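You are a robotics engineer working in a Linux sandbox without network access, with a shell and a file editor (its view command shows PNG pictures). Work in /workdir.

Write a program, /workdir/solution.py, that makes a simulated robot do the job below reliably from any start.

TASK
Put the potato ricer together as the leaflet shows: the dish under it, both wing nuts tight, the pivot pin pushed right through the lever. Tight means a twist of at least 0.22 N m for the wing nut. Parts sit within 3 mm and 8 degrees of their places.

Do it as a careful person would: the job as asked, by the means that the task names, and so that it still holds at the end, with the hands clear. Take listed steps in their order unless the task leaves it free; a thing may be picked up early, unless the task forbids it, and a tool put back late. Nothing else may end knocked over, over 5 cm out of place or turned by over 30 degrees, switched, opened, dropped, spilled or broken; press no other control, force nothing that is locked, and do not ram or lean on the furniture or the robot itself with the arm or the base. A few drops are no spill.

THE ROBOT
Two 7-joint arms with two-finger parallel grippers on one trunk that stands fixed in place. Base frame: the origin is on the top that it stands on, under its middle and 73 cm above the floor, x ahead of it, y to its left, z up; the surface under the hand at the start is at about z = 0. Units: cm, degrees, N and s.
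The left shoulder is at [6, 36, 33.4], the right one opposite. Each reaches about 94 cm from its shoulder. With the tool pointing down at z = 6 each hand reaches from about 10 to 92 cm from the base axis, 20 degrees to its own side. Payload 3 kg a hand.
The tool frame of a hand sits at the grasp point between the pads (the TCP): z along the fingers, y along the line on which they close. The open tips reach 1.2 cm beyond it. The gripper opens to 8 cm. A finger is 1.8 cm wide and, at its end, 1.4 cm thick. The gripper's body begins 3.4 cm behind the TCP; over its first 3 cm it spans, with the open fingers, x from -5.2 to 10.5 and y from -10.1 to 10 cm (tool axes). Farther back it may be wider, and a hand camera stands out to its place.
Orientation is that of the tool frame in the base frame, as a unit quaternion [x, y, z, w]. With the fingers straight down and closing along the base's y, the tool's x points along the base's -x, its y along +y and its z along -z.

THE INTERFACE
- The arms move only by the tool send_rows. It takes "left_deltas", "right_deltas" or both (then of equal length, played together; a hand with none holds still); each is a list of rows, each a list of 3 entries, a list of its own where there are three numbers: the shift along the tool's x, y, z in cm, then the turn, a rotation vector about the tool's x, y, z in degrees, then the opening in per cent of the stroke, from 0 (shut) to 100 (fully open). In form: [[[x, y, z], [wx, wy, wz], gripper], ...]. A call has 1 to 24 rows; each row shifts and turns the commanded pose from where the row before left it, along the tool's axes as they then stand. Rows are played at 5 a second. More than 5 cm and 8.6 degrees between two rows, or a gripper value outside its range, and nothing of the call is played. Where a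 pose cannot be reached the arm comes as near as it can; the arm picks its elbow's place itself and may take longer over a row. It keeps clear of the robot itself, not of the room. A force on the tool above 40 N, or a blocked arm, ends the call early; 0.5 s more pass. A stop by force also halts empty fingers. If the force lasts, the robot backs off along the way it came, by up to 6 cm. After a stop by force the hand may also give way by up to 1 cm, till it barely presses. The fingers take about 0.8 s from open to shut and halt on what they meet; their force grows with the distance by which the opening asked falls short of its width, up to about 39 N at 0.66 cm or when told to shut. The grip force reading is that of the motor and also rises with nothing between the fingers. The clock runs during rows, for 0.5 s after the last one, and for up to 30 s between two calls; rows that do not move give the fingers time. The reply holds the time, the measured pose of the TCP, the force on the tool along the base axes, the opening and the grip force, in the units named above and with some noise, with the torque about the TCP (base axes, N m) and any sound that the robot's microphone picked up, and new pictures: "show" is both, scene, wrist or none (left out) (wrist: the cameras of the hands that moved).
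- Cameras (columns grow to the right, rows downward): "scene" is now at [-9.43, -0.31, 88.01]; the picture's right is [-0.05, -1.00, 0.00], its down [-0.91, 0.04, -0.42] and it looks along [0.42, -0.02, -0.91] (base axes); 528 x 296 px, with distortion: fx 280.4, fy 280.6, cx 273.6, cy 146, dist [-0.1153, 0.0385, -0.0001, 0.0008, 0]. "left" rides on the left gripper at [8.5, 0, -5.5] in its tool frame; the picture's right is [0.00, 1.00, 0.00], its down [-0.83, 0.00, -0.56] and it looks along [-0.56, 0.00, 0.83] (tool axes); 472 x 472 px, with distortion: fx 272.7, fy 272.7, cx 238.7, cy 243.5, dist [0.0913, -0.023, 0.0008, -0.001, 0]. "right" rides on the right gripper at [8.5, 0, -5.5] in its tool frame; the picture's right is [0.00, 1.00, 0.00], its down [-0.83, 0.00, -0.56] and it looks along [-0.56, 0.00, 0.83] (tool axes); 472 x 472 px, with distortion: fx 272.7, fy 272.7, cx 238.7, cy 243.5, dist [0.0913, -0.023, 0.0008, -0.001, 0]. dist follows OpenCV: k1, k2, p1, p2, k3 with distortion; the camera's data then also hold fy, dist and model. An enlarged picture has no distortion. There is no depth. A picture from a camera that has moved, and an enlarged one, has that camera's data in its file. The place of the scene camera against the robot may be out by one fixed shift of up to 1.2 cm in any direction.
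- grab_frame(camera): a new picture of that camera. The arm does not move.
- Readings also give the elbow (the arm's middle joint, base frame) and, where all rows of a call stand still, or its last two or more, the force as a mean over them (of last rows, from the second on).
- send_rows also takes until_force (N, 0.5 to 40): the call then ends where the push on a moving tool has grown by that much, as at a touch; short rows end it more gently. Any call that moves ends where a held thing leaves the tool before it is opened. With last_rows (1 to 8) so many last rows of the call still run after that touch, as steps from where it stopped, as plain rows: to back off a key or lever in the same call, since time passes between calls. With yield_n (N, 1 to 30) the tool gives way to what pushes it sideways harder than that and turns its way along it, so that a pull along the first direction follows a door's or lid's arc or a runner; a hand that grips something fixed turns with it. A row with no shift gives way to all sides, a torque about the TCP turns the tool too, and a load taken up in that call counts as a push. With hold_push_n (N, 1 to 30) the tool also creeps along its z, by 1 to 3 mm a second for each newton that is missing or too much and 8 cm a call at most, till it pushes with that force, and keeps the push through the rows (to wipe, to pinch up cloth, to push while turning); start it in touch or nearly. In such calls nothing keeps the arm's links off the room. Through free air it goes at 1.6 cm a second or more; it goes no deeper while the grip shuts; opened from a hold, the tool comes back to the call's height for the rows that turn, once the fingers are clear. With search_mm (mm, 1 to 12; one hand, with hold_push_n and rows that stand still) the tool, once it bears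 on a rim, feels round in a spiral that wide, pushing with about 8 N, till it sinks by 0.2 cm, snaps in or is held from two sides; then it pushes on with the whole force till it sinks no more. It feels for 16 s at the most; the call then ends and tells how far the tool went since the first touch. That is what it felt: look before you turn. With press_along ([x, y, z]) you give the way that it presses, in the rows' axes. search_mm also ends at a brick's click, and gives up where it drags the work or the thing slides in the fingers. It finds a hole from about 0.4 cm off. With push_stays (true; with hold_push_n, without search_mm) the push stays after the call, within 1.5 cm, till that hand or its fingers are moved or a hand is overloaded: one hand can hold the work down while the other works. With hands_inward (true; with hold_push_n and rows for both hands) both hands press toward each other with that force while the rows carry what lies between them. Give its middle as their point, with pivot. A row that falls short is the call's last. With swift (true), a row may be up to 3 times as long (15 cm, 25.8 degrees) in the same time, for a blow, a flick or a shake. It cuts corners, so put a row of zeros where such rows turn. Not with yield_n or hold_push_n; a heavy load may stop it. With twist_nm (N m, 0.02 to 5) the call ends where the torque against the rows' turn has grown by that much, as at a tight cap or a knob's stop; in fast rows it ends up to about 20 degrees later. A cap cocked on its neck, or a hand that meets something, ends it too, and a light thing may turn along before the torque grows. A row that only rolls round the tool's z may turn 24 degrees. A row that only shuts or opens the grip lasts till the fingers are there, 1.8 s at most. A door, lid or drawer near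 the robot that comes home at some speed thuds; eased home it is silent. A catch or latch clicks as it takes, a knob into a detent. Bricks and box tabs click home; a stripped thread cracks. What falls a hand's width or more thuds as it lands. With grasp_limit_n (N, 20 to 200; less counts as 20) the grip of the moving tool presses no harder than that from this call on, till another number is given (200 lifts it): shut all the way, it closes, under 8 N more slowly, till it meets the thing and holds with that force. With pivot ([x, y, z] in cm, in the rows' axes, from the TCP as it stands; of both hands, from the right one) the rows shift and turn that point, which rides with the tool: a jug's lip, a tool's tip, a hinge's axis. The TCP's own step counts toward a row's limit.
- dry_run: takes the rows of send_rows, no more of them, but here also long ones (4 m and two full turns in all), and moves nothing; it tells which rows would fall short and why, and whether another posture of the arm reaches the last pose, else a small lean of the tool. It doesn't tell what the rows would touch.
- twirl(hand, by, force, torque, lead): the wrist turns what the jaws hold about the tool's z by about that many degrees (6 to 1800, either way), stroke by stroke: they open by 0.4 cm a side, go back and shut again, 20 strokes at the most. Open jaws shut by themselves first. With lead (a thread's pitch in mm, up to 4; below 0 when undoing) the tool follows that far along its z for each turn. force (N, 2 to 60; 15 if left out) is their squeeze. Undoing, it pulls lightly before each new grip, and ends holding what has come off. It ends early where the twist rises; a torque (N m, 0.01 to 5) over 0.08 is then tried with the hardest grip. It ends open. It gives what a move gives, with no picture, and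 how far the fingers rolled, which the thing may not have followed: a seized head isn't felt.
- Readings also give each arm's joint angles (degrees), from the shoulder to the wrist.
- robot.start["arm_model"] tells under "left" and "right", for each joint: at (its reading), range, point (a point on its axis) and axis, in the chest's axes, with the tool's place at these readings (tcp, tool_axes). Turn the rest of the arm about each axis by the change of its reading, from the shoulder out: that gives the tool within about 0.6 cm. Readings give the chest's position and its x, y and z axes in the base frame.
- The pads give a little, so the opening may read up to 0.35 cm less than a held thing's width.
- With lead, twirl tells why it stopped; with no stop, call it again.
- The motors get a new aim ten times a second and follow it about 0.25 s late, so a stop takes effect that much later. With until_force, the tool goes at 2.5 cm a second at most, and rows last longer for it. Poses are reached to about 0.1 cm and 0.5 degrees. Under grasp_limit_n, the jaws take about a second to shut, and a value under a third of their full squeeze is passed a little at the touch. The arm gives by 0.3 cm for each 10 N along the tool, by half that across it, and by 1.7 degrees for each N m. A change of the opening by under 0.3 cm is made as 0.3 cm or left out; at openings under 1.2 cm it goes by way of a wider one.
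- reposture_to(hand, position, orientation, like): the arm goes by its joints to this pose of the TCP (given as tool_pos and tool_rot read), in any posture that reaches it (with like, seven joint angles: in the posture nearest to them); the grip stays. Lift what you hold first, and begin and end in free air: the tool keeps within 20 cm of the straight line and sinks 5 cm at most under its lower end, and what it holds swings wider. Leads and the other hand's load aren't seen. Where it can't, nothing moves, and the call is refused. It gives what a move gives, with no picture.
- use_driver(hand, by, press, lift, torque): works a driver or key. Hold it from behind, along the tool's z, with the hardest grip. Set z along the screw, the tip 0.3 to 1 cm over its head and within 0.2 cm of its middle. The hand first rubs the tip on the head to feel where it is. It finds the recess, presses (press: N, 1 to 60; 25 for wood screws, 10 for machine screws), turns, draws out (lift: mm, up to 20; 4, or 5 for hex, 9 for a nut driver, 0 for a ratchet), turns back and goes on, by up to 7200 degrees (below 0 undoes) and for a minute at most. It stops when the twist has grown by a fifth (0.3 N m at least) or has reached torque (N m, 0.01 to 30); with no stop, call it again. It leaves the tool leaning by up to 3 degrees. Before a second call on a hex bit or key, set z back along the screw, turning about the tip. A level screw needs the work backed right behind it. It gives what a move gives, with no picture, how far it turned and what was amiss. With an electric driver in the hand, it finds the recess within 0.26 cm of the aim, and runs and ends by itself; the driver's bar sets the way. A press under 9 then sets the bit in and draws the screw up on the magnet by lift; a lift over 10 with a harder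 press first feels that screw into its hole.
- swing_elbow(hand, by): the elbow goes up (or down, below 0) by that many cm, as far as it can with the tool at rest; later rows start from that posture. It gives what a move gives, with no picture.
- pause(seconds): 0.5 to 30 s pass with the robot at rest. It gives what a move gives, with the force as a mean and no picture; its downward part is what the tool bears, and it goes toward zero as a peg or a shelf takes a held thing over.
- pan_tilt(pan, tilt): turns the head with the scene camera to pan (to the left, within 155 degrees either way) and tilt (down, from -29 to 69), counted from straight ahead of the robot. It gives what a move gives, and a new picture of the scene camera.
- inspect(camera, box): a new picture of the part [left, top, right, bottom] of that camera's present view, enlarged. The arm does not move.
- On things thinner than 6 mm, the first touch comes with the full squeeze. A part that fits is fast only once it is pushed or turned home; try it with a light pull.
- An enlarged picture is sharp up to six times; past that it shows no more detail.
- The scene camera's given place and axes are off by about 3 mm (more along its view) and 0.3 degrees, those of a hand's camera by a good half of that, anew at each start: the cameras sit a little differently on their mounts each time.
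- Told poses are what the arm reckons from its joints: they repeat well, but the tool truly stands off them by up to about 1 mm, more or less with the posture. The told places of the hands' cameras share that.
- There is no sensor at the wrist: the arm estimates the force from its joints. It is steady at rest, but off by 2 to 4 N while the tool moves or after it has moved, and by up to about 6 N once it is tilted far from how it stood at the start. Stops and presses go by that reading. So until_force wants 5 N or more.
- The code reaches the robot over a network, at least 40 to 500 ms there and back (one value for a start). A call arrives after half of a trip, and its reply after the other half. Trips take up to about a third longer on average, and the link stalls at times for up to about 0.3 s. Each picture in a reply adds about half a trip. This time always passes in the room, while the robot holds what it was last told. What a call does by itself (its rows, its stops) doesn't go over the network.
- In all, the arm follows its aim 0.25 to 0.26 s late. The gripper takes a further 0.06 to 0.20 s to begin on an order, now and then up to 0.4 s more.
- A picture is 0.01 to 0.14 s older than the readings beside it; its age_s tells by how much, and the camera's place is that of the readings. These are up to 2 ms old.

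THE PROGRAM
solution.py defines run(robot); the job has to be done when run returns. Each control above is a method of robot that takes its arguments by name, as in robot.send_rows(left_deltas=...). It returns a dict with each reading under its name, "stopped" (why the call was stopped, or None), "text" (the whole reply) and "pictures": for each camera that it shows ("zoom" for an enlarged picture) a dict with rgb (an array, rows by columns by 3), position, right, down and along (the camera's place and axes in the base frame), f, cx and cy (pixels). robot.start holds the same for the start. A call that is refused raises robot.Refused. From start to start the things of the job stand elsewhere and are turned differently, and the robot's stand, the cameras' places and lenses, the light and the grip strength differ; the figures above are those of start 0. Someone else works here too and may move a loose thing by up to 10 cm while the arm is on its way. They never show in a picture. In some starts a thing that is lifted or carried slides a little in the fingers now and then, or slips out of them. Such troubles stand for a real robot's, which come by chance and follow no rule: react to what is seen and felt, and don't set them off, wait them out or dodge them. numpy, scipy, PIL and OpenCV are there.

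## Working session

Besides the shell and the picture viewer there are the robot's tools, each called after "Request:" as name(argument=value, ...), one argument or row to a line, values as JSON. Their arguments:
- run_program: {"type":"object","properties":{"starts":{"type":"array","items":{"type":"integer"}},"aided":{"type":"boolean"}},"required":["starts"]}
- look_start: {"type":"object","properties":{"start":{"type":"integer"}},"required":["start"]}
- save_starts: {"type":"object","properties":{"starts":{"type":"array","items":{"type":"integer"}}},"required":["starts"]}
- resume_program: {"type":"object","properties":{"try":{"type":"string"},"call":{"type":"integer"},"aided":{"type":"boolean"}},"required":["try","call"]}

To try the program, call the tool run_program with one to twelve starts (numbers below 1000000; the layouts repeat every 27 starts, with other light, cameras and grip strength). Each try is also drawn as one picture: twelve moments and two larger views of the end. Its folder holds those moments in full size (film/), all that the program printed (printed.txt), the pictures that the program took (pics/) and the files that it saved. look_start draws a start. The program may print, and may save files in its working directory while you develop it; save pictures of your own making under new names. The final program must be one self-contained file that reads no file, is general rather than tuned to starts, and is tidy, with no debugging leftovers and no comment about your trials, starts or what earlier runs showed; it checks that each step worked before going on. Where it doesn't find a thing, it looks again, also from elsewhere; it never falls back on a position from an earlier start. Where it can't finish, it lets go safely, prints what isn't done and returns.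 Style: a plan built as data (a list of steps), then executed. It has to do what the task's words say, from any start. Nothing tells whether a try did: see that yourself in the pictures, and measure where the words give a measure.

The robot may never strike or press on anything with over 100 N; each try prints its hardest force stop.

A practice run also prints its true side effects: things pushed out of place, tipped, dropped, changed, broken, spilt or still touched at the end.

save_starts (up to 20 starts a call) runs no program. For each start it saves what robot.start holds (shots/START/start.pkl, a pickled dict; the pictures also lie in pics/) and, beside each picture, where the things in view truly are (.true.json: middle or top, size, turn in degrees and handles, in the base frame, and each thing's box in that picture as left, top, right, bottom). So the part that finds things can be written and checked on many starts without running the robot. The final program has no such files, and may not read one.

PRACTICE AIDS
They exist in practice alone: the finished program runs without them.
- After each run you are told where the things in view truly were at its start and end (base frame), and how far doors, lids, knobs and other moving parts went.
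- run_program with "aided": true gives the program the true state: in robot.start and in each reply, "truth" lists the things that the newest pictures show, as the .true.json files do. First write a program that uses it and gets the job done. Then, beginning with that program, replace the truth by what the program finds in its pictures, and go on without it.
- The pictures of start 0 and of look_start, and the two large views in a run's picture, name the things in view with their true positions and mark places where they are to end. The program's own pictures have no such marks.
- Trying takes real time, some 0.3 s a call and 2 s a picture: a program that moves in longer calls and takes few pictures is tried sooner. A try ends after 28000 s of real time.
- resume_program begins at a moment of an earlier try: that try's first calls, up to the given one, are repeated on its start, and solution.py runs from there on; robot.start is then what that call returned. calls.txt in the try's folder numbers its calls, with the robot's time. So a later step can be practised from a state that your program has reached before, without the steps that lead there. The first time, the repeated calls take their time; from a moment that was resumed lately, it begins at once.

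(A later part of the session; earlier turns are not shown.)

Request:
run_program(
  starts=[6,14],
  aided=true,
)

```text
start 6: the program ran to its end; ended at 564 s after 307 calls; force stops 0; side effects: ricer bridge is still touched; picture: runs/024_start6/film.png
truly, at the start (base frame, cm): ricer stand middle [24.8, -23.1, 9.2], turned -85.0 degrees; mash dish middle [14.7, -4.5, 2.2], turned -108.0 degrees; spacer tube middle [10.9, 9.7, 2.8], turned -58.0 degrees; spacer tube middle [21.2, 9.4, 2.8], turned -108.0 degrees; ricer cradle middle [37.6, -0.8, 0.5], turned -67.0 degrees; ricing sieve middle [40.9, -16.5, 1.0], turned -96.0 degrees; ricer barrel middle [37.1, -26.5, 3.0], turned -83.0 degrees; ricer plunger middle [41.8, -41.6, 5.5], turned -91.0 degrees; ricer bridge middle [25.5, -44.2, 2.4], turned -95.0 degrees; ricer lever middle [30.7, -61.0, 0.9], turned -69.0 degrees; pivot pin middle [36.6, -51.4, 1.0], turned -115.0 degrees; wing nut middle [23.3, 17.7, 1.0], turned -64.0 degrees; wing nut middle [48.2, -49.9, 1.0], turned -76.0 degrees; ricer leaflet middle [58.6, -14.1, 13.3], turned -87.0 degrees; green lid knob middle [23.5, -72.5, 1.7], turned 180.0 degrees
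truly, at the end (base frame, cm): ricer stand middle [34.1, -3.6, 9.2], turned -118.0 degrees; mash dish middle [34.3, -3.5, 3.7], turned -87.0 degrees; spacer tube middle [30.9, -9.8, 4.3], turned -56.0 degrees; spacer tube middle [37.3, 2.7, 4.3], turned -97.0 degrees; ricer cradle middle [34.1, -3.6, 7.5], turned 62.0 degrees; ricing sieve middle [34.2, -3.6, 8.4], turned -53.0 degrees; ricer barrel middle [34.2, -3.7, 10.7], turned -121.0 degrees; ricer plunger middle [34.3, -3.6, 13.2], turned -49.0 degrees; ricer bridge middle [10.1, -42.5, 55.5], turned -116.0 degrees; ricer lever middle [30.7, -61.0, 0.9], turned -69.0 degrees; pivot pin middle [36.6, -51.4, 1.0], turned -115.0 degrees; wing nut middle [23.3, 17.7, 1.0], turned -64.0 degrees; wing nut middle [48.2, -49.9, 1.0], turned -76.0 degrees
While trying to set the stand within reach: the cradle slipped out of the left hand.
While trying to put the bridge on the posts: the left hand was held up.
While trying to put the bridge on the posts: the left hand was held up.
While trying to put the bridge on the posts: the fingers met something on the way to the bridge.
While trying to put the bridge on the posts: the left hand was held up.
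While trying to put the bridge on the posts: the left hand was held up.
While trying to put the bridge on the posts: the left hand was held up.
While trying to put the bridge on the posts: reposture_to was refused: it found no way there; nothing moved.
While trying to put the bridge on the posts: reposture_to was refused: it found no way there; nothing moved.
Not done: put the bridge on the posts; put on the first wing nut; tighten the first wing nut; put on the second wing nut; tighten the second wing nut; lay the lever in the bridge; put the pivot pin in; press the pivot pin home; take the hands away.

start 14: the program ran to its end; ended at 128 s after 73 calls; force stops 0; side effects: ricer lever is still touched; picture: runs/024_start14/film.png
truly, at the start (base frame, cm): ricer stand middle [29.1, 33.3, 9.2], turned -88.0 degrees; spacer tube middle [30.8, 58.4, 2.8], turned -61.0 degrees; ricer cradle middle [40.8, 58.7, 0.5], turned -77.0 degrees; ricing sieve middle [42.1, 40.9, 1.0], turned -82.0 degrees; ricer barrel middle [40.9, 24.7, 3.0], turned -99.0 degrees; ricer plunger middle [31.0, 13.5, 5.5], turned -78.0 degrees; ricer bridge middle [16.2, 11.3, 2.4], turned -66.0 degrees; ricer lever middle [32.5, -4.8, 0.9], turned -96.0 degrees; pivot pin middle [45.9, 13.2, 1.0], turned -82.0 degrees; wing nut middle [40.5, 13.4, 1.0], turned -85.0 degrees; ricer leaflet middle [59.8, 33.3, 13.3], turned -87.0 degrees; short vented board middle [45.5, -30.5, 3.2], turned -90.0 degrees; green lid knob middle [23.5, -17.5, 1.7], turned -180.0 degrees; short vented board middle [41.5, -30.5, 3.2], turned -90.0 degrees; short vented board middle [37.5, -30.5, 3.2], turned -90.0 degrees
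truly, at the end (base frame, cm): ricer stand middle [29.1, 33.3, 9.2], turned -88.0 degrees; spacer tube middle [30.8, 58.4, 2.8], turned -61.0 degrees; ricer cradle middle [40.8, 58.7, 0.5], turned -77.0 degrees; ricing sieve middle [42.1, 40.9, 1.0], turned -82.0 degrees; ricer barrel middle [40.9, 24.7, 3.0], turned -99.0 degrees; ricer plunger middle [31.0, 13.5, 5.5], turned -78.0 degrees; ricer bridge middle [16.2, 11.3, 2.4], turned -66.0 degrees; ricer lever middle [11.8, 43.2, 52.9], turned 116.0 degrees; pivot pin middle [45.9, 13.2, 1.0], turned -82.0 degrees; wing nut middle [40.5, 13.4, 1.0], turned -85.0 degrees
While trying to set the stand within reach: found no place to put the lever down.
While trying to set the stand within reach: found no place to put the lever down.
While trying to set the stand within reach: found no place to put the lever down.
While trying to set the stand within reach: found no place to put the lever down.
While trying to set the stand within reach: found no place to put the lever down.
While trying to set the stand within reach: found no place to put the lever down.
While trying to set the stand within reach: found no place to put the lever down.
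While trying to set the stand within reach: found no place to put the lever down.
Not done: set the stand within reach; put the dish in its ring; slip on the first spacer; slip on the second spacer; slide the cradle down the posts; put the sieve in the cradle; put the barrel in the sieve; put the plunger in the barrel; put the bridge on the posts; put on the first wing nut; tighten the first wing nut; put on the second wing nut; tighten the second wing nut; lay the lever in the bridge; put the pivot pin in; press the pivot pin home; take the hands away.
```

```bash
cd /workdir; cut -c1-230 runs/024_start6/dbg.txt
```

```text
== 0 get ready 0.0 #0 cpu 0
mount left [ 0.05  0.11 -0.08] 0.19
mount right [-0.02  0.03 -0.04] 0.25
== 1 find the parts 13.2 #9 cpu 1
identify stand 0.43@23,-22/0
identify leaflet 0.52@48,-14/0 0.25@46,-2/0 0.25@31,-50/0
identify dish 0.47@15,-4/0
identify bridge 0.55@25,-44/0 0.55@25,-44/0 0.44@25,-44/0
identify cradle 0.67@38,-1/0 0.67@38,-1/0
identify lever 0.38@31,-61/0 0.38@31,-61/0 0.16@18,-66/0
identify pin 0.24@37,-52/0 0.23@37,-52/0 0.19@36,-54/0
identify sieve 0.36@41,-16/0 0.35@41,-16/0
identify barrel 0.42@37,-27/0 0.42@37,-27/0 0.24@42,-42/0
identify plunger 0.47@42,-42/0 0.46@42,-42/0
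identify spacer 0.54@11,10/0 0.47@21,10/0
identify spacer 0.47@21,10/0
identify nut 0.27@23,18/0 0.25@48,-50/0 0.24@48,-50/0
identify nut 0.25@48,-50/0 0.24@48,-50/0 0.00@-7,2/0
== 2 set the stand within reach 47.0 #62 cpu 39
site 10.5 [32.71 -3.85] 67 ['cradle']
plan cradle left 4.7 0.0
plan cradle left 10.4 2.0
   located cradle 0.88 err [0.02 0.05 0.  ] yaw -0.6 tilt 0.0/0 #66 cpu 44
grip cradle 1.39 35.9
   #70 send_rows stopped in row 4 (left hand): the held thing left the tool; the commanded pose is now the  
While trying to set the stand within reach: the cradle slipped out of the left hand.
site 10.5 [32.71 -3.85] 67 ['cradle']
identify cradle 0.66@38,-1/0
plan cradle left 2.9 0.0
plan cradle left 7.6 2.0
   located cradle 0.88 err [-0.01  0.06  0.  ] yaw 0.3 tilt 0.0/0 #84 cpu 49
grip cradle 1.37 36.3
hold cradle [ 0.12  0.59 -0.13  0.35 -0.97 -2.23] 0.45
   held cradle 0.45 err [-0.21  0.05  1.09] yaw -4.9 tilt 2.2/7 #89 cpu 60
hold cradle [-0.08 -0.3  -0.15  1.19  0.78 -4.42] 0.54
   held cradle 0.54 err [-0.05 -0.06  0.93] yaw -5.2 tilt 4.8/5 #92 cpu 61
hold cradle [ 0.04 -0.04 -0.02  0.4   0.37  0.29] 0.54
   held cradle 0.54 err [-0.03 -0.01  0.32] yaw -5.4 tilt 0.8/1 #96 cpu 61
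   #98 send_rows stopped in row 5 (left hand): the force on the tool changed by as much as was asked; the c 
lower cradle 0.09 [0.08 0.02 0.09] [0.7, -0.8, 1.0] #98 cpu 61
aside cradle [40. 18.]
site 6.5 [32.71 -3.85] 67 []
   located stand 0.77 err [-0.04  0.02  0.  ] yaw -0.6 tilt 0.0/0 #104 cpu 64
grip stand 0.74 36.6
   located stand 0.81 err [0.01 0.09 0.  ] yaw -0.0 tilt 0.0/0 #112 cpu 64
== 3 put the dish in its ring 170.5 #112 cpu 64
plan dish left 13.7 0.0
   located dish 0.65 err [ 0.06 -0.    0.  ]  tilt 0.0/0 #116 cpu 69
grip dish 0.46 36.0
hold dish [ 0.03 -0.14 -0.14 -1.19  0.03  0.36] 0.59
   held dish 0.59 err [ 0.01 -0.06  0.17]  tilt 1.5/2 #121 cpu 70
hold dish [ 0.   -0.03  0.01 -0.36  0.01  0.02] 0.63
   held dish 0.63 err [0.14 0.06 0.18]  tilt 0.5/0 #124 cpu 71
guide stand [-0.1   0.22  0.04  0.03  0.02 -0.08] 0.59
   stand stand 0.59 err [0.25 0.08 0.  ] yaw -0.1 tilt 0.0/0 #125 cpu 71
   #127 send_rows stopped in row 5 (left hand): the force on the tool changed by as much as was asked; the c 
lower dish 0.04 [ 0.01 -0.    0.04] [1.1, -1.1, -1.4] #127 cpu 71
hold dish [ 0.03 -0.03 -0.02  0.1   0.01 -0.16] 0.63
   held dish 0.63 err [ 0.07 -0.01  0.1 ]  tilt 0.4/0 #128 cpu 72
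seat dish [-0.03  0.04  0.01  0.15 -0.22  0.  ] 0.65 0.65
   seated dish 0.65 err [ 0.05 -0.02  0.  ]  tilt 0.0/0 #131 cpu 72
== 4 slip on the first spacer 202.7 #131 cpu 72
plan spacer right 10.5 0.0
   located spacer 0.86 err [-0.04  0.07  0.  ]  tilt 0.0/0 #138 cpu 77
grip spacer 2.34 36.2
hold spacer [ 0.09 -0.18  0.   -0.14  0.01  1.2 ] 0.46
   held spacer 0.46 err [-0.05 -0.12  0.1 ]  tilt 1.2/0 #143 cpu 82
hold spacer [-0.01  0.01 -0.    0.07 -0.   -0.03] 0.48
   held spacer 0.48 err [-0.03 -0.    0.16]  tilt 0.2/1 #146 cpu 88
guide post [ 0.11 -0.15  0.02  0.02 -0.02 -0.  ] 0.65
   stand stand 0.65 err [0.07 0.05 0.  ] yaw -0.1 tilt 0.0/0 #147 cpu 88
   #149 send_rows stopped in row 24 (right hand): the force on the tool changed by as much as was asked; the 
lower spacer 1.41 [-0.07 -0.01  1.41] [-4.8, -0.5, 1.3] #149 cpu 88
   #150 send_rows stopped in row 7 (right hand): the force on the tool changed by as much as was asked; the  
lower spacer 0.26 [-0.06  0.05  0.26] [-4.3, -0.7, 1.5] #150 cpu 88
hold spacer [-0.13  0.05  0.   -0.1  -0.   -1.81] 0.67
   held spacer 0.67 err [-0.13  0.03  0.1 ]  tilt 1.8/2 #151 cpu 89
   #152 send_rows  heard: thud
seat spacer [-0.03  0.14  0.24  0.25 -0.59 -0.02] 0.67 0.67
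   seated spacer 0.67 err [ 0.06 -0.12  0.  ]  tilt 0.0/0 #154 cpu 89
== 5 slip on the second spacer 255.9 #154 cpu 89
plan spacer right 14.4 2.0
   located spacer 0.86 err [-0.03 -0.03  0.  ]  tilt 0.0/0 #158 cpu 92
grip spacer 2.3 36.1
hold spacer [ 0.06 -0.22 -0.01  0.22  0.06  0.76] 0.61
   held spacer 0.61 err [-0.09 -0.02  0.22]  tilt 0.5/0 #163 cpu 93
hold spacer [-0.04  0.01 -0.01  0.11  0.03 -0.4 ] 0.33
   held spacer 0.33 err [-0.01 -0.06  0.14]  tilt 0.5/1 #166 cpu 98
guide post [-0.09 -0.09  0.03  0.03 -0.03  0.  ] 0.68
   stand stand 0.68 err [0.03 0.07 0.  ] yaw 0.9 tilt 0.0/0 #167 cpu 98
lower spacer -0.35 [-0.08  0.04 -0.35] [-2.1, -4.0, 0.8] #170 cpu 98
hold spacer [-0.11  0.04  0.01 -0.15 -0.04 -1.26] 0.38
   held spacer 0.38 err [-0.04 -0.02  0.08]  tilt 1.1/0 #171 cpu 102
seat spacer [-0.09  0.    0.29 -0.13 -0.4   0.01] 0.55 0.55
   seated spacer 0.55 err [ 0.04 -0.06  0.  ]  tilt 0.0/0 #174 cpu 102
== 6 slide the cradle down the posts 299.1 #174 cpu 102
plan cradle right 10.9 0.0
   located cradle 0.86 err [0.01 0.   0.  ] yaw -0.3 tilt 0.0/0 #178 cpu 104
grip cradle 1.44 35.6
hold cradle [ 0.06 -0.08 -0.03 -0.05  0.13  0.31] 0.68
   held cradle 0.68 err [-0.    0.01  0.1 ] yaw -0.4 tilt 0.4/0 #183 cpu 105
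hold cradle [ 0.   -0.   -0.01 -0.08 -0.04 -0.07] 0.59
   held cradle 0.59 err [0.04 0.05 0.27] yaw -0.2 tilt 0.2/1 #186 cpu 106
guide posts [ 0.04 -0.01  0.02 -0.01 -0.02 -0.58] 0.56
   stand stand 0.56 err [0.   0.05 0.  ] yaw 0.3 tilt 0.0/0 #187 cpu 106
lower cradle 0.11 [ 0.02 -0.01  0.11] [-0.7, 0.1, 2.6] #190 cpu 106
hold cradle [ 0.   -0.    0.   -0.62 -0.1  -0.07] 0.55
   held cradle 0.55 err [-0.09  0.03  0.13] yaw 0.2 tilt 0.5/1 #191 cpu 107
seat cradle [-0.02 -0.03  0.07 -0.19 -0.17  0.12] 0.77 0.77
   seated cradle 0.77 err [0.   0.05 0.05] yaw 0.3 tilt 0.0/0 #194 cpu 107
== 7 put the sieve in the cradle 336.4 #194 cpu 107
plan sieve right 19.1 0.0
   located sieve 0.77 err [0.01 0.04 0.  ]  tilt 0.0/0 #198 cpu 109
grip sieve 0.3 36.5
hold sieve [-0.01 -0.03  0.01  0.16  0.    0.02] 0.66
   held sieve 0.66 err [ 0.04  0.05 -0.02]  tilt 0.3/0 #203 cpu 110
hold sieve [ 0.04 -0.05  0.02 -0.48 -0.03  0.03] 0.68
   held sieve 0.68 err [0.01 0.02 0.16]  tilt 0.4/0 #206 cpu 111
guide cradle [ 0.02  0.04  0.08 -0.02 -0.01  0.03] 0.54
   stand stand 0.54 err [0.03 0.01 0.  ] yaw 0.3 tilt 0.0/0 #207 cpu 111
   #209 send_rows stopped in row 6 (right hand): the force on the tool changed by as much as was asked; the  
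lower sieve 0.03 [0.08 0.03 0.03] [-0.4, 0.4, 0.8] #209 cpu 111
hold sieve [ 0.03 -0.04  0.03  0.29 -0.03 -0.5 ] 0.54
   held sieve 0.54 err [-0.   -0.01  0.09]  tilt 0.3/1 #210 cpu 112
seat sieve [-0.03  0.03  0.11 -0.61  0.26 -0.02] 0.73 0.73
   seated sieve 0.73 err [-0.07  0.01  0.  ]  tilt 0.0/0 #213 cpu 112
== 8 put the barrel in the sieve 366.1 #213 cpu 112
plan barrel left 10.7 0.0
   located barrel 0.84 err [-0.02 -0.04  0.  ]  tilt 0.0/0 #219 cpu 120
grip barrel 0.36 35.9
hold barrel [ 0.12 -0.15 -0.08 -0.2   0.07  0.69] 0.68
   held barrel 0.68 err [-0.07  0.04  0.11]  tilt 0.8/0 #224 cpu 121
hold barrel [-0.03  0.05  0.02 -0.29 -0.03 -0.3 ] 0.67
   held barrel 0.67 err [0.03 0.05 0.1 ]  tilt 0.8/1 #227 cpu 122
guide sieve [-0.04  0.09  0.01  0.02 -0.   -0.  ] 0.58
   stand stand 0.58 err [0.13 0.01 0.  ] yaw 0.3 tilt 0.0/0 #228 cpu 122
   #230 send_rows stopped in row 10 (left hand): the force on the tool changed by as much as was asked; the  
lower barrel 0.07 [ 0.03 -0.04  0.07] [1.1, -0.6, 1.4] #230 cpu 122
hold barrel [-0.02  0.05 -0.   -0.12 -0.   -0.53] 0.66
   held barrel 0.66 err [0.07 0.09 0.02]  tilt 0.5/1 #231 cpu 123
seat barrel [-0.03  0.05 -0.06  0.35  0.35 -0.  ] 0.79 0.79
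   seated barrel 0.79 err [0.03 0.11 0.  ]  tilt 0.0/0 #234 cpu 123
== 9 put the plunger in the barrel 408.4 #234 cpu 123
plan plunger right 11.5 2.0
   located plunger 0.84 err [ 0.01 -0.07  0.  ]  tilt 0.0/0 #240 cpu 127
grip plunger 1.16 36.0
hold plunger [-0.04 -0.19  0.   -0.06 -0.02  0.03] 0.73
   held plunger 0.73 err [ 0.01 -0.02  0.01]  tilt 0.5/0 #245 cpu 128
hold plunger [ 0.04 -0.02 -0.    0.03  0.01  0.12] 0.75
   held plunger 0.75 err [0.03 0.   0.06]  tilt 0.1/0 #248 cpu 130
guide barrel [ 0.09  0.01  0.02  0.01 -0.03  0.  ] 0.68
   stand stand 0.68 err [ 0.09 -0.08  0.  ] yaw 0.3 tilt 0.0/0 #249 cpu 130
   #251 send_rows stopped in row 24 (right hand): the force on the tool changed by as much as was asked; the 
lower plunger 0.08 [0.13 0.06 0.08] [0.0, 0.5, -0.2] #251 cpu 130
hold plunger [ 0.06 -0.03  0.    0.03  0.01 -0.05] 0.67
   held plunger 0.67 err [-0.09 -0.04  0.13]  tilt 0.4/0 #252 cpu 131
seat plunger [ 0.07  0.01  0.06 -0.07  0.16  0.  ] 0.77 0.77
   seated plunger 0.77 err [-0.11 -0.08  0.  ]  tilt 0.0/0 #255 cpu 131
== 10 put the bridge on the posts 449.4 #255 cpu 131
plan bridge left 31.3 6.0
   #260 send_rows  left hand out of reach, approached as far as the arm can: row 5 (row 5: the arm would meet the robot's body; short by 0.8 cm and 0.0 degrees)
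   located bridge 0.76 err [ 0.03 -0.01  0.  ] yaw -0.8 tilt 0.0/0 #261 cpu 132
   #262 send_rows  left hand out of reach, approached as far as the arm can: row 1 (row 1: the arm would meet the robot's body; short by 0.8 cm and 0.0 degrees)
While trying to put the bridge on the posts: the left hand was held up.
plan bridge left 31.2 9.0
   #267 send_rows  left hand out of reach, approached as far as the arm can: row 5 (row 5: the arm would meet the robot's body; short by 1.2 cm and 0.0 degrees)
While trying to put the bridge on the posts: the left hand was held up.
plan bridge left 41.1 22.0
   #271 send_rows  left hand out of reach, approached as far as the arm can: row 5 (row 5: the arm would meet the robot's body; short by 0.6 cm and 0.0 degrees)
   located bridge 0.78 err [ 0.01 -0.09  0.  ] yaw -0.4 tilt 0.0/0 #272 cpu 134
   #273 send_rows  left hand out of reach, approached as far as the arm can: row 1 (row 1: the arm would meet the robot's body; short by 0.6 cm and 1.0 degrees)
   #274 send_rows  left hand out of reach, approached as far as the arm can: row 1 (row 1: the arm would meet the robot's body; short by 0.5 cm and 0.0 degrees)
While trying to put the bridge on the posts: the fingers met something on the way to the bridge.
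plan bridge left 42.0 22.0
   #279 send_rows  left hand out of reach, approached as far as the arm can: row 5 (row 5: the arm would meet the robot's body; short by 0.9 cm and 0.0 degrees)
While trying to put the bridge on the posts: the left hand was held up.
plan bridge left 40.2 9.0
   #284 send_rows  left hand out of reach, approached as far as the arm can: row 5 (row 5: the arm would meet the robot's body; short by 1.2 cm and 0.0 degrees)
While trying to put the bridge on the posts: the left hand was held up.
plan bridge left 46.5 9.0
   #289 send_rows  left hand out of reach, approached as far as the arm can: row 5 (row 5: the arm would meet the robot's body; short by 1.2 cm and 0.0 degrees)
While trying to put the bridge on the posts: the left hand was held up.
plan bridge right 55.6 4.0
   located bridge 0.80 err [ 0.16 -0.1   0.  ] yaw -0.3 tilt 0.0/0 #297 cpu 139
grip bridge 2.36 36.3
hold bridge [ 0.11 -0.05  0.01  0.04  0.33 -0.02] 0.37
   held bridge 0.37 err [ 0.01 -0.    0.21] yaw -0.4 tilt 0.4/1 #302 cpu 149
   #303 REFUSED reposture_to it found no way there; nothing moved
While trying to put the bridge on the posts: reposture_to was refused: it found no way there; nothing moved.
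   #304 REFUSED reposture_to it found no way there; nothing moved
While trying to put the bridge on the posts: reposture_to was refused: it found no way there; nothing moved.
   #305 REFUSED reposture_to it found no way there; nothing moved
Not done: put the bridge on the posts; put on the first wing nut; tighten the first wing nut; put on the second wing nut; tighten the second wing nut; lay the lever in the bridge; put the pivot pin in; press the pivot pin home; ta
```

```bash
cd /workdir; cut -c1-230 runs/024_start14/dbg.txt
```

```text
== 0 get ready 0.0 #0 cpu 0
mount right [ 0.11  0.01 -0.24] 0.12
mount left [0.03 0.04 0.17] 0.25
== 1 find the parts 15.1 #9 cpu 1
identify stand 0.42@30,33/0
identify leaflet 0.46@51,32/0
identify dish 0.38@16,54/0
identify bridge 0.53@16,11/0 0.45@16,11/0 0.18@16,11/0
identify cradle 0.63@41,59/0
identify lever 0.46@32,-5/0
identify pin 0.25@46,13/0 0.21@46,11/0 0.13@47,12/0
identify sieve 0.39@42,41/0 0.12@31,14/0
identify barrel 0.43@41,25/0 0.21@31,13/0 0.19@30,13/0
identify plunger 0.54@31,14/0
identify spacer 0.56@31,58/0 0.53@12,63/0
identify spacer 0.53@12,63/0
identify nut 0.31@24,68/0 0.24@40,13/0 0.21@41,13/0
identify nut 0.24@40,13/0 0.21@41,13/0 0.08@29,-25/0
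== 2 set the stand within reach 54.5 #63 cpu 37
site 9.6 [30.21  1.26] 92 ['lever', 'plunger']
plan lever left 3.5 0.0
plan lever left 10.6 0.0
   located lever 0.79 err [ 0.08 -0.04  0.  ] yaw 0.4 tilt 0.0/0 #66 cpu 39
grip lever 0.77 28.0
hold lever [-1.4  -0.72  0.01  0.08  0.14  9.55] 0.47
   held lever 0.47 err [-1.51  0.18  0.91] yaw 0.2 tilt 9.8/0 #71 cpu 42
While trying to set the stand within reach: found no place to put the lever down.
site 9.6 [30.21  1.26] 92 ['lever', 'plunger']
While trying to set the stand within reach: found no place to put the lever down.
site 9.6 [30.21  1.26] 92 ['lever', 'plunger']
While trying to set the stand within reach: found no place to put the lever down.
site 9.6 [30.21  1.26] 92 ['lever', 'plunger']
While trying to set the stand within reach: found no place to put the lever down.
site 9.6 [30.21  1.26] 92 ['lever', 'plunger']
While trying to set the stand within reach: found no place to put the lever down.
site 9.6 [30.21  1.26] 92 ['lever', 'plunger']
While trying to set the stand within reach: found no place to put the lever down.
site 9.6 [30.21  1.26] 92 ['lever', 'plunger']
While trying to set the stand within reach: found no place to put the lever down.
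site 9.6 [30.21  1.26] 92 ['lever', 'plunger']
While trying to set the stand within reach: found no place to put the lever down.
Not done: set the stand within reach; put the dish in its ring; slip on the first spacer; slip on the second spacer; slide the cradle down the posts; put the sieve in the cradle; put the barrel in the sieve; put the plunger in the
```

```bash
cd /workdir; cat dev/calls.py; python3 dev/calls.py 024_start6 255 306 2>&1 | cut -c1-260 | head -80; cat dev/L.py
```

```text
"""python3 dev/calls.py run first last [side] [thing]"""
exec(open('/workdir/dev/L.py').read())
log=load(sys.argv[1]); a,b=int(sys.argv[2]),int(sys.argv[3])
for c in log[a:b+1]:
    kw=c['kw']; h=kw.get('hand') or kw.get('camera') or next((s for s in SIDES if s+'_deltas' in kw),None)
    if h not in SIDES: print(c['i'],c['name']); continue
    s=c['state']; T=toolpose(c,h); rows=kw.get(h+'_deltas',[])
    tr=[ (t['centre'],t['yaw'],t['tilt']) for t in c['reply'].get('truth') or [] if len(sys.argv)>4 and NAMES.get(t['name'])==sys.argv[4]]
    print(c['i'],c['name'][:4],h[0],'t%.1f'%s['time'],len(rows),np.round(np.sum([r[0]+r[1] for r in rows],0),2) if rows else '',round(rows[-1][2]*.08,1) if rows else '',{k:v for k,v in kw.items() if k in('twist_nm','until_force','search_mm')} or '','->',T[:3,3],'yaw %.0f tilt %.1f'%(yaw_of(T),180-tilt_of(T)),'w',s[h+'_gripper_width'],s[h+'_finger_force'],'F',s[h+'_wrist_force'],'M',s[h+'_moment'],(c['reply'].get('stopped') or '')[:40],tr or '')
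255 insp r t449.4 0    -> [34.2  -3.62 21.58] yaw -158 tilt 15.3 w 3.36 0.0 F [-0.1, 0.5, -1.6] M [0.01, -0.15, -0.13]  
256 send r t452.2 4 [ 2.21  0.01 -8.05  0.    0.    0.  ] 3.4  -> [34.18 -3.68 29.9 ] yaw -158 tilt 15.3 w 3.36 0.1 F [-1.3, 0.9, 0.1] M [0.0, -0.14, -0.07]  
257 repo r t454.9 0    -> [ 11.6  -43.18  53.87] yaw 154 tilt 16.1 w 3.36 0.0 F [-0.4, 0.4, 0.5] M [0.1, -0.18, 0.18]  
258 repo l t457.8 0    -> [48.56  1.91 49.9 ] yaw 138 tilt 22.7 w 1.98 0.1 F [-0.1, 0.5, 1.2] M [-0.24, 0.09, 0.19]  
259 repo l t460.1 0    -> [ 25.35 -41.42  24.96] yaw 84 tilt 14.8 w 1.98 0.1 F [0.2, 0.1, 0.0] M [0.12, -0.02, 0.27]  
260 send l t461.8 5 [ 3.8   0.06 14.16 -0.12 -0.19 -0.12] 4.4  -> [ 25.53 -41.46  11.08] yaw 84 tilt 15.3 w 4.37 0.1 F [1.7, 0.6, 2.2] M [0.05, 0.06, 0.09]  
261 insp l t461.8 0    -> [ 25.53 -41.46  11.08] yaw 84 tilt 15.3 w 4.37 0.1 F [1.7, 0.6, 2.2] M [0.05, 0.06, 0.09]  
262 send l t463.4 1 [ 0.36 -0.07  0.71 -0.    0.3   0.25] 4.4  -> [ 25.52 -41.45  11.1 ] yaw 84 tilt 15.3 w 4.37 0.1 F [1.7, 0.1, 1.8] M [0.09, 0.07, 0.09]  
263 send l t464.6 1 [0. 0. 0. 0. 0. 0.] 6.4  -> [ 25.52 -41.45  11.09] yaw 84 tilt 15.3 w 6.37 0.1 F [1.5, 0.2, 1.8] M [0.08, 0.05, 0.1]  
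264 send l t466.5 6 [ -3.67  -0.02 -13.42   0.     0.     0.  ] 6.4  -> [ 25.49 -41.42  25.  ] yaw 84 tilt 15.3 w 6.37 0.2 F [2.1, 0.7, 0.7] M [0.0, 0.01, 0.14]  
265 repo l t471.9 0    -> [ 33.02 -33.17  28.75] yaw -73 tilt 10.0 w 6.37 0.1 F [2.3, -2.7, -0.7] M [0.11, 0.18, 0.06]  
266 repo l t473.3 0    -> [ 25.7  -39.62  25.08] yaw -96 tilt 14.9 w 6.37 0.0 F [1.5, 1.2, -0.7] M [-0.04, 0.04, 0.1]  
267 send l t475.0 5 [-3.84  0.05 14.27 -0.19  0.13 -0.01] 4.4  -> [ 25.51 -39.66  11.44] yaw -96 tilt 15.0 w 4.37 0.1 F [1.9, -1.6, 0.6] M [0.33, 0.17, 0.09]  
268 send l t476.1 1 [0. 0. 0. 0. 0. 0.] 6.4  -> [ 25.52 -39.65  11.43] yaw -96 tilt 15.0 w 6.37 0.0 F [2.1, -1.4, 0.8] M [0.32, 0.18, 0.1]  
269 send l t478.0 6 [  3.51   0.06 -13.11   0.     0.     0.  ] 6.4  -> [ 25.51 -39.51  25.03] yaw -96 tilt 14.9 w 6.37 0.0 F [1.1, -0.3, -0.1] M [0.05, 0.05, 0.12]  
270 repo l t480.1 0    -> [ 25.9  -36.93  24.99] yaw -96 tilt 15.1 w 6.37 0.2 F [1.1, -2.8, 0.2] M [0.32, -0.05, 0.05]  
271 send l t481.8 5 [-3.82 -0.02 14.19  0.26 -0.07  0.29] 4.4  -> [ 25.97 -36.94  10.91] yaw -96 tilt 15.0 w 4.37 0.0 F [1.0, -1.6, 0.5] M [0.27, 0.0, 0.18]  
272 insp l t481.8 0    -> [ 25.97 -36.94  10.91] yaw -96 tilt 15.0 w 4.37 0.0 F [1.0, -1.6, 0.5] M [0.27, 0.0, 0.18]  
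273 send l t483.4 1 [-0.1   0.12  0.6  -0.28  0.05 -0.83] 4.4  -> [ 25.98 -36.93  10.93] yaw -96 tilt 15.0 w 4.37 0.1 F [1.2, -1.6, 0.4] M [0.27, 0.02, 0.17]  
274 send l t484.2 19 [-2.37  0.17  9.12 -0.28  0.05 -0.83] 4.4 {'until_force': 10} -> [ 25.98 -36.93  10.93] yaw -96 tilt 15.0 w 4.37 0.1 F [1.1, -1.7, 0.3] M [0.27, 0.01, 0.18]  
275 send l t485.5 1 [0. 0. 0. 0. 0. 0.] 6.4  -> [ 25.98 -36.93  10.93] yaw -96 tilt 15.0 w 6.37 0.0 F [1.0, -1.5, 0.3] M [0.27, 0.0, 0.18]  
276 send l t487.4 6 [  3.63  -0.12 -13.59   0.     0.     0.  ] 6.4  -> [ 26.08 -36.85  25.07] yaw -96 tilt 15.0 w 6.37 0.1 F [0.4, 0.0, -0.5] M [0.13, -0.01, 0.1]  
277 repo l t493.4 0    -> [ 39.57 -23.31  33.72] yaw 102 tilt 10.4 w 6.37 0.2 F [0.8, 0.6, 0.0] M [-0.02, -0.01, 0.2]  
278 repo l t494.8 0    -> [ 25.83 -36.99  24.99] yaw 85 tilt 14.8 w 6.37 0.0 F [0.5, -0.5, 2.1] M [0.19, -0.06, 0.18]  
279 send l t496.6 5 [ 3.81  0.02 14.19  0.23 -0.21  0.08] 4.4  -> [ 25.82 -37.09  11.21] yaw 85 tilt 15.0 w 4.37 0.0 F [0.4, -1.9, 1.6] M [0.27, 0.01, 0.09]  
280 send l t497.9 1 [0. 0. 0. 0. 0. 0.] 6.4  -> [ 25.81 -37.    11.2 ] yaw 85 tilt 15.0 w 6.37 0.2 F [-0.2, -0.3, 1.0] M [0.1, -0.06, 0.11]  
281 send l t499.9 6 [ -3.57  -0.07 -13.33   0.     0.     0.  ] 6.4  -> [ 25.78 -37.    25.03] yaw 85 tilt 15.1 w 6.37 0.1 F [1.1, -0.6, -1.5] M [0.11, 0.03, 0.19]  
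282 repo l t502.0 0    -> [ 37.05 -28.77  31.43] yaw 97 tilt 11.3 w 6.37 0.1 F [1.4, -1.1, 1.0] M [0.09, 0.16, 0.15]  
283 repo l t503.6 0    -> [ 25.61 -39.69  24.94] yaw 85 tilt 14.9 w 6.37 0.1 F [-0.1, 0.7, 0.8] M [0.0, -0.02, 0.2]  
284 send l t505.2 5 [ 3.8  -0.02 14.14 -0.01 -0.11  0.11] 4.4  -> [ 25.57 -39.71  11.63] yaw 85 tilt 15.0 w 4.37 0.2 F [0.6, 0.3, 0.1] M [0.08, -0.11, 0.09]  
285 send l t506.5 1 [0. 0. 0. 0. 0. 0.] 6.4  -> [ 25.59 -39.69  11.6 ] yaw 85 tilt 15.0 w 6.37 0.1 F [0.4, 0.6, -0.3] M [0.04, -0.13, 0.1]  
286 send l t508.2 5 [ -3.46  -0.03 -12.95   0.     0.     0.  ] 6.4  -> [ 25.53 -39.64  24.99] yaw 85 tilt 15.1 w 6.37 0.1 F [1.5, 0.2, 2.0] M [0.22, 0.04, 0.01]  
287 repo l t513.8 0    -> [ 33.   -33.23  28.93] yaw -72 tilt 9.9 w 6.37 0.2 F [1.7, -0.2, -0.4] M [0.02, 0.1, 0.04]  
288 repo l t515.1 0    -> [ 25.58 -39.67  25.03] yaw -96 tilt 14.8 w 6.37 0.1 F [0.2, 0.5, 1.4] M [0.08, -0.04, 0.04]  
289 send l t516.8 5 [-3.81 -0.01 14.23 -0.02  0.2  -0.22] 4.4  -> [ 25.53 -39.73  11.52] yaw -95 tilt 15.3 w 4.37 0.0 F [-1.3, 0.1, -0.8] M [0.05, -0.18, 0.13]  
290 send l t518.1 1 [0. 0. 0. 0. 0. 0.] 6.4  -> [ 25.56 -39.71  11.5 ] yaw -95 tilt 15.3 w 6.37 0.1 F [-1.2, 0.6, -0.8] M [0.0, -0.17, 0.13]  
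291 send l t519.8 5 [  3.56  -0.   -13.02   0.     0.     0.  ] 6.4  -> [ 25.58 -39.72  25.06] yaw -95 tilt 15.3 w 6.37 0.0 F [-0.5, -0.3, 1.3] M [0.18, -0.11, 0.14]  
292 repo l t524.9 0    -> [40.89 26.07 56.42] yaw 108 tilt 24.2 w 6.37 0.0 F [1.5, -0.7, -0.2] M [0.01, 0.16, 0.44]  
293 repo l t527.5 0    -> [11.63 43.26 53.79] yaw -154 tilt 16.2 w 6.37 0.0 F [0.8, -1.3, 0.8] M [0.34, 0.0, 0.17]  
294 repo r t531.0 0    -> [ 51.82 -36.18  42.61] yaw 148 tilt 82.3 w 3.36 0.1 F [1.2, -2.0, -0.1] M [0.05, -0.22, 0.51]  
295 repo r t533.5 0    -> [ 27.83 -44.54  10.25] yaw 174 tilt 15.3 w 3.36 0.1 F [0.5, -0.1, 1.0] M [0.14, -0.06, 0.01]  
296 send r t534.9 1 [-0.03  0.03 -0.04 -0.11  0.31 -0.23] 4.2  -> [ 27.91 -44.53  10.39] yaw 175 tilt 14.8 w 4.16 0.1 F [0.2, 0.0, 0.7] M [0.17, -0.12, 0.01]  
297 insp r t534.9 0    -> [ 27.91 -44.53  10.39] yaw 175 tilt 14.8 w 4.16 0.1 F [0.2, 0.0, 0.7] M [0.17, -0.12, 0.01]  
298 send r t536.3 1 [-0.07  0.02  0.11  0.03 -0.17  0.22] 4.2  -> [ 28.   -44.43  10.21] yaw 174 tilt 14.7 w 4.16 0.1 F [0.8, 0.4, -0.3] M [0.01, -0.03, 0.08]  
299 send r t540.4 17 [ 2.16 -0.08  8.18 -0.17 -0.26 -0.34] 4.2 {'until_force': 10} -> [ 27.96 -44.41   1.8 ] yaw 175 tilt 15.0 w 4.16 0.1 F [-0.7, -0.2, 0.1] M [0.12, -0.18, 0.1]  
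300 send r t541.5 1 [0. 0. 0. 0. 0. 0.] 0.0  -> [ 27.95 -44.46   1.8 ] yaw 175 tilt 15.0 w 2.36 36.3 F [-0.8, -0.3, 0.2] M [0.14, -0.11, 0.15]  
301 send r t543.0 4 [-2.19 -0.   -8.21  0.    0.    0.  ] 0.0  -> [ 27.87 -44.53  10.34] yaw 175 tilt 15.1 w 2.36 36.0 F [0.8, 1.0, -2.8] M [-0.03, -0.06, 0.04]  
302 insp r t543.0 0    -> [ 27.87 -44.53  10.34] yaw 175 tilt 15.1 w 2.36 36.0 F [0.8, 1.0, -2.8] M [-0.03, -0.06, 0.04]  
303 repo r t543.0 0    -> [ 27.87 -44.53  10.34] yaw 175 tilt 15.1 w 2.36 36.0 F [0.8, 1.0, -2.8] M [-0.03, -0.06, 0.04]  
304 repo r t543.0 0    -> [ 27.87 -44.53  10.34] yaw 175 tilt 15.1 w 2.36 36.0 F [0.8, 1.0, -2.8] M [-0.03, -0.06, 0.04]  
305 repo r t543.0 0    -> [ 27.87 -44.53  10.34] yaw 175 tilt 15.1 w 2.36 36.0 F [0.8, 1.0, -2.8] M [-0.03, -0.06, 0.04]  
306 repo r t560.6 0    -> [ 43.76 -30.22  51.21] yaw 177 tilt 75.5 w 2.36 36.1 F [0.8, -2.5, -3.4] M [0.27, -0.23, 0.29]  
"""offline helpers: loads the sources into this namespace"""
import glob,pickle,sys,time,os
for _f in sorted(glob.glob('/workdir/dev/src/*.py')): exec(compile(open(_f).read(),_f,'exec'))
np.set_printoptions(precision=2, suppress=True, linewidth=200)
_r=open('/workdir/dev/rec.py').read(); exec(_r[_r.index('NAMES='):_r.index('class Rec')])
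def load(run):
    log=pickle.load(open(f'/workdir/runs/{run}/log.pkl','rb')); st={}
    out=[]
    for i,(name,kw,e,tag) in enumerate(log):
        st={**st,**{k:v for k,v in e.items() if k!='pictures'}}
        out.append(dict(i=i,name=name,kw=kw,tag=tag,state=st,reply=e))
    return out
def picture(c,cam=None):
    ps=c['reply']['pictures']; p=dict(ps[cam] if cam else list(ps.values())[0]); p['rgb']=cv2.imdecode(p['rgb'],1); return p
def toolpose(c,h): return frame(c['state'][h+'_tool_pos'],Rotation.from_quat(c['state'][h+'_tool_rot']).as_matrix())
def truth(log):
    T={}
    for c in log:
        for t in c['reply'].get('truth') or []: T[(t['name'],round(t['centre'][0]/2),round(t['centre'][1]/2))]=t
    return [Thing(NAMES[t['name']],true_pose(t)) for t in T.values() if t['name'] in NAMES]
def sheet(f,ims,cols,scale=1):
    ims=[np.clip(i,0,255).astype(np.uint8) for i in ims]
    if scale!=1: ims=[cv2.resize(i,None,fx=scale,fy=scale,interpolation=cv2.INTER_AREA if scale<1 else cv2.INTER_CUBIC) for i in ims]
    h=max(i.shape[0] for i in ims)+2;w=max(i.shape[1] for i in ims)+2
    M=np.zeros((h*((len(ims)+cols-1)//cols),w*cols,3),np.uint8)
    for k,i in enumerate(ims): M[k//cols*h:k//cols*h+i.shape[0],k%cols*w:k%cols*w+i.shape[1]]=i
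    cv2.imwrite('/workdir/tmp/'+f,M[...,::-1])
def draw(view,things,im=None,col=(0,255,0),step=.15,scale=1):
    if im is None: im=cv2.resize(np.clip(255*(view.rgb/255)**.8,0,255).astype(np.uint8),None,fx=scale,fy=scale,interpolation=cv2.INTER_CUBIC)
    for t in things:
        P,D=t.model.edges(carry(inverse(t.pose),view.eye),step)
        for x,y in (view.project(carry(t.pose,P))+.5)*scale-.5:
            if 0<=x<im.shape[1]-1 and 0<=y<im.shape[0]-1: im[int(round(y)),int(round(x))]=col
    return im
def closeups(runs,name):
    out=[]
    for run in runs:
        log=load(run); T=truth(log)
        for c in log:
            if c['tag']==name and c['name']=='inspect':
                v=View(picture(c)); h=c['kw']['camera']; v.tool=toolpose(c,h); v.side=h; v.run=run
                t=min([t for t in T if t.name==name],key=lambda t:length(t.pose[:2,3]-v.tool[:2,3]))
                v.hand=[block(*b,pose=v.tool) for b in finger_boxes(8)]
                out.append((v,Thing(name,t.pose.copy()),[o for o in T if o is not t]))
    return out
def quickfit(v,t,others,reach=.5,doubt=(1,1,.1,.1,.1,5)):
    P0=t.pose; o=Outline(v,t,others); t.pose=o.search(P0,(reach,reach,0,2 if t.model.symmetry else 0))
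    o=Outline(v,t,others); t.pose=o.refine(t.pose,P0,np.array(doubt)); return o,untwist(inverse(P0)@t.pose)
R18=['018_start%d'%n for n in(27,30,31,34,35,38,39,41)]
def rect(v,P,o,a,b,ar,br,s=100,gam=.6,step=.5):
    """ortho picture of plane o+a*i+b*j (part frame P)"""
    A=np.arange(ar[0],ar[1],1/s);B=np.arange(br[1],br[0],-1/s)
    pts=np.array(o,float)+A[None,:,None]*np.array(a)+B[:,None,None]*np.array(b)
    im=(255*(v.sample(v.project(carry(P,pts)))/255).clip(0,1)**gam).astype(np.uint8).copy(); ov=im.copy()
    for x in np.arange(np.ceil(ar[0]/step)*step,ar[1],step):
        c=int(round((x-ar[0])*s)); cv2.line(ov,(c,0),(c,len(B)),(0,255,255),1); cv2.putText(im,'%g'%x,(c+2,12),0,.4,(0,0,255),1);cv2.putText(ov,'%g'%x,(c+2,12),0,.4,(0,0,255),1)
    for y in np.arange(np.ceil(br[0]/step)*step,br[1],step):
        c=int(round((br[1]-y)*s)); cv2.line(ov,(0,c),(len(A),c),(0,255,255),1); cv2.putText(im,'%g'%y,(2,c-2),0,.4,(0,0,255),1);cv2.putText(ov,'%g'%y,(2,c-2),0,.4,(0,0,255),1)
    return cv2.addWeighted(im,.7,ov,.3,0)
def shot(run,i,name):
    log=load(run); T=truth(log); v=View(picture(log[i])); 
    ts=[t for t in T if t.name==name]; t=min(ts,key=lambda t:length(v.project(t.pose[:3,3])-236)); return v,t
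def mosaic(run,tag='scene',side=None):
    log=load(run); cs=[c for c in log if c['tag']==tag and c['name']=='inspect' and (side is None or c['kw']['camera']==side)]
    room=Room(); room.joints={s:np.array(cs[0]['state'][s+'_joint angles']) for s in SIDES}
    B=room.robot_balls()[np.r_[0:14,len(MAST):len(MAST)+2*len(BALL_RADII)]]
    e=View(picture(cs[0])).eye; B=B[length(B[:,:3]-e)>B[:,3]+14]
    hand=[] if side is None else [block(*b,pose=toolpose(cs[0],side)) for b in finger_boxes(8)]
    tiles=[View(picture(c),balls=B,hand=hand) for c in cs]
    return tiles,truth(log)
```

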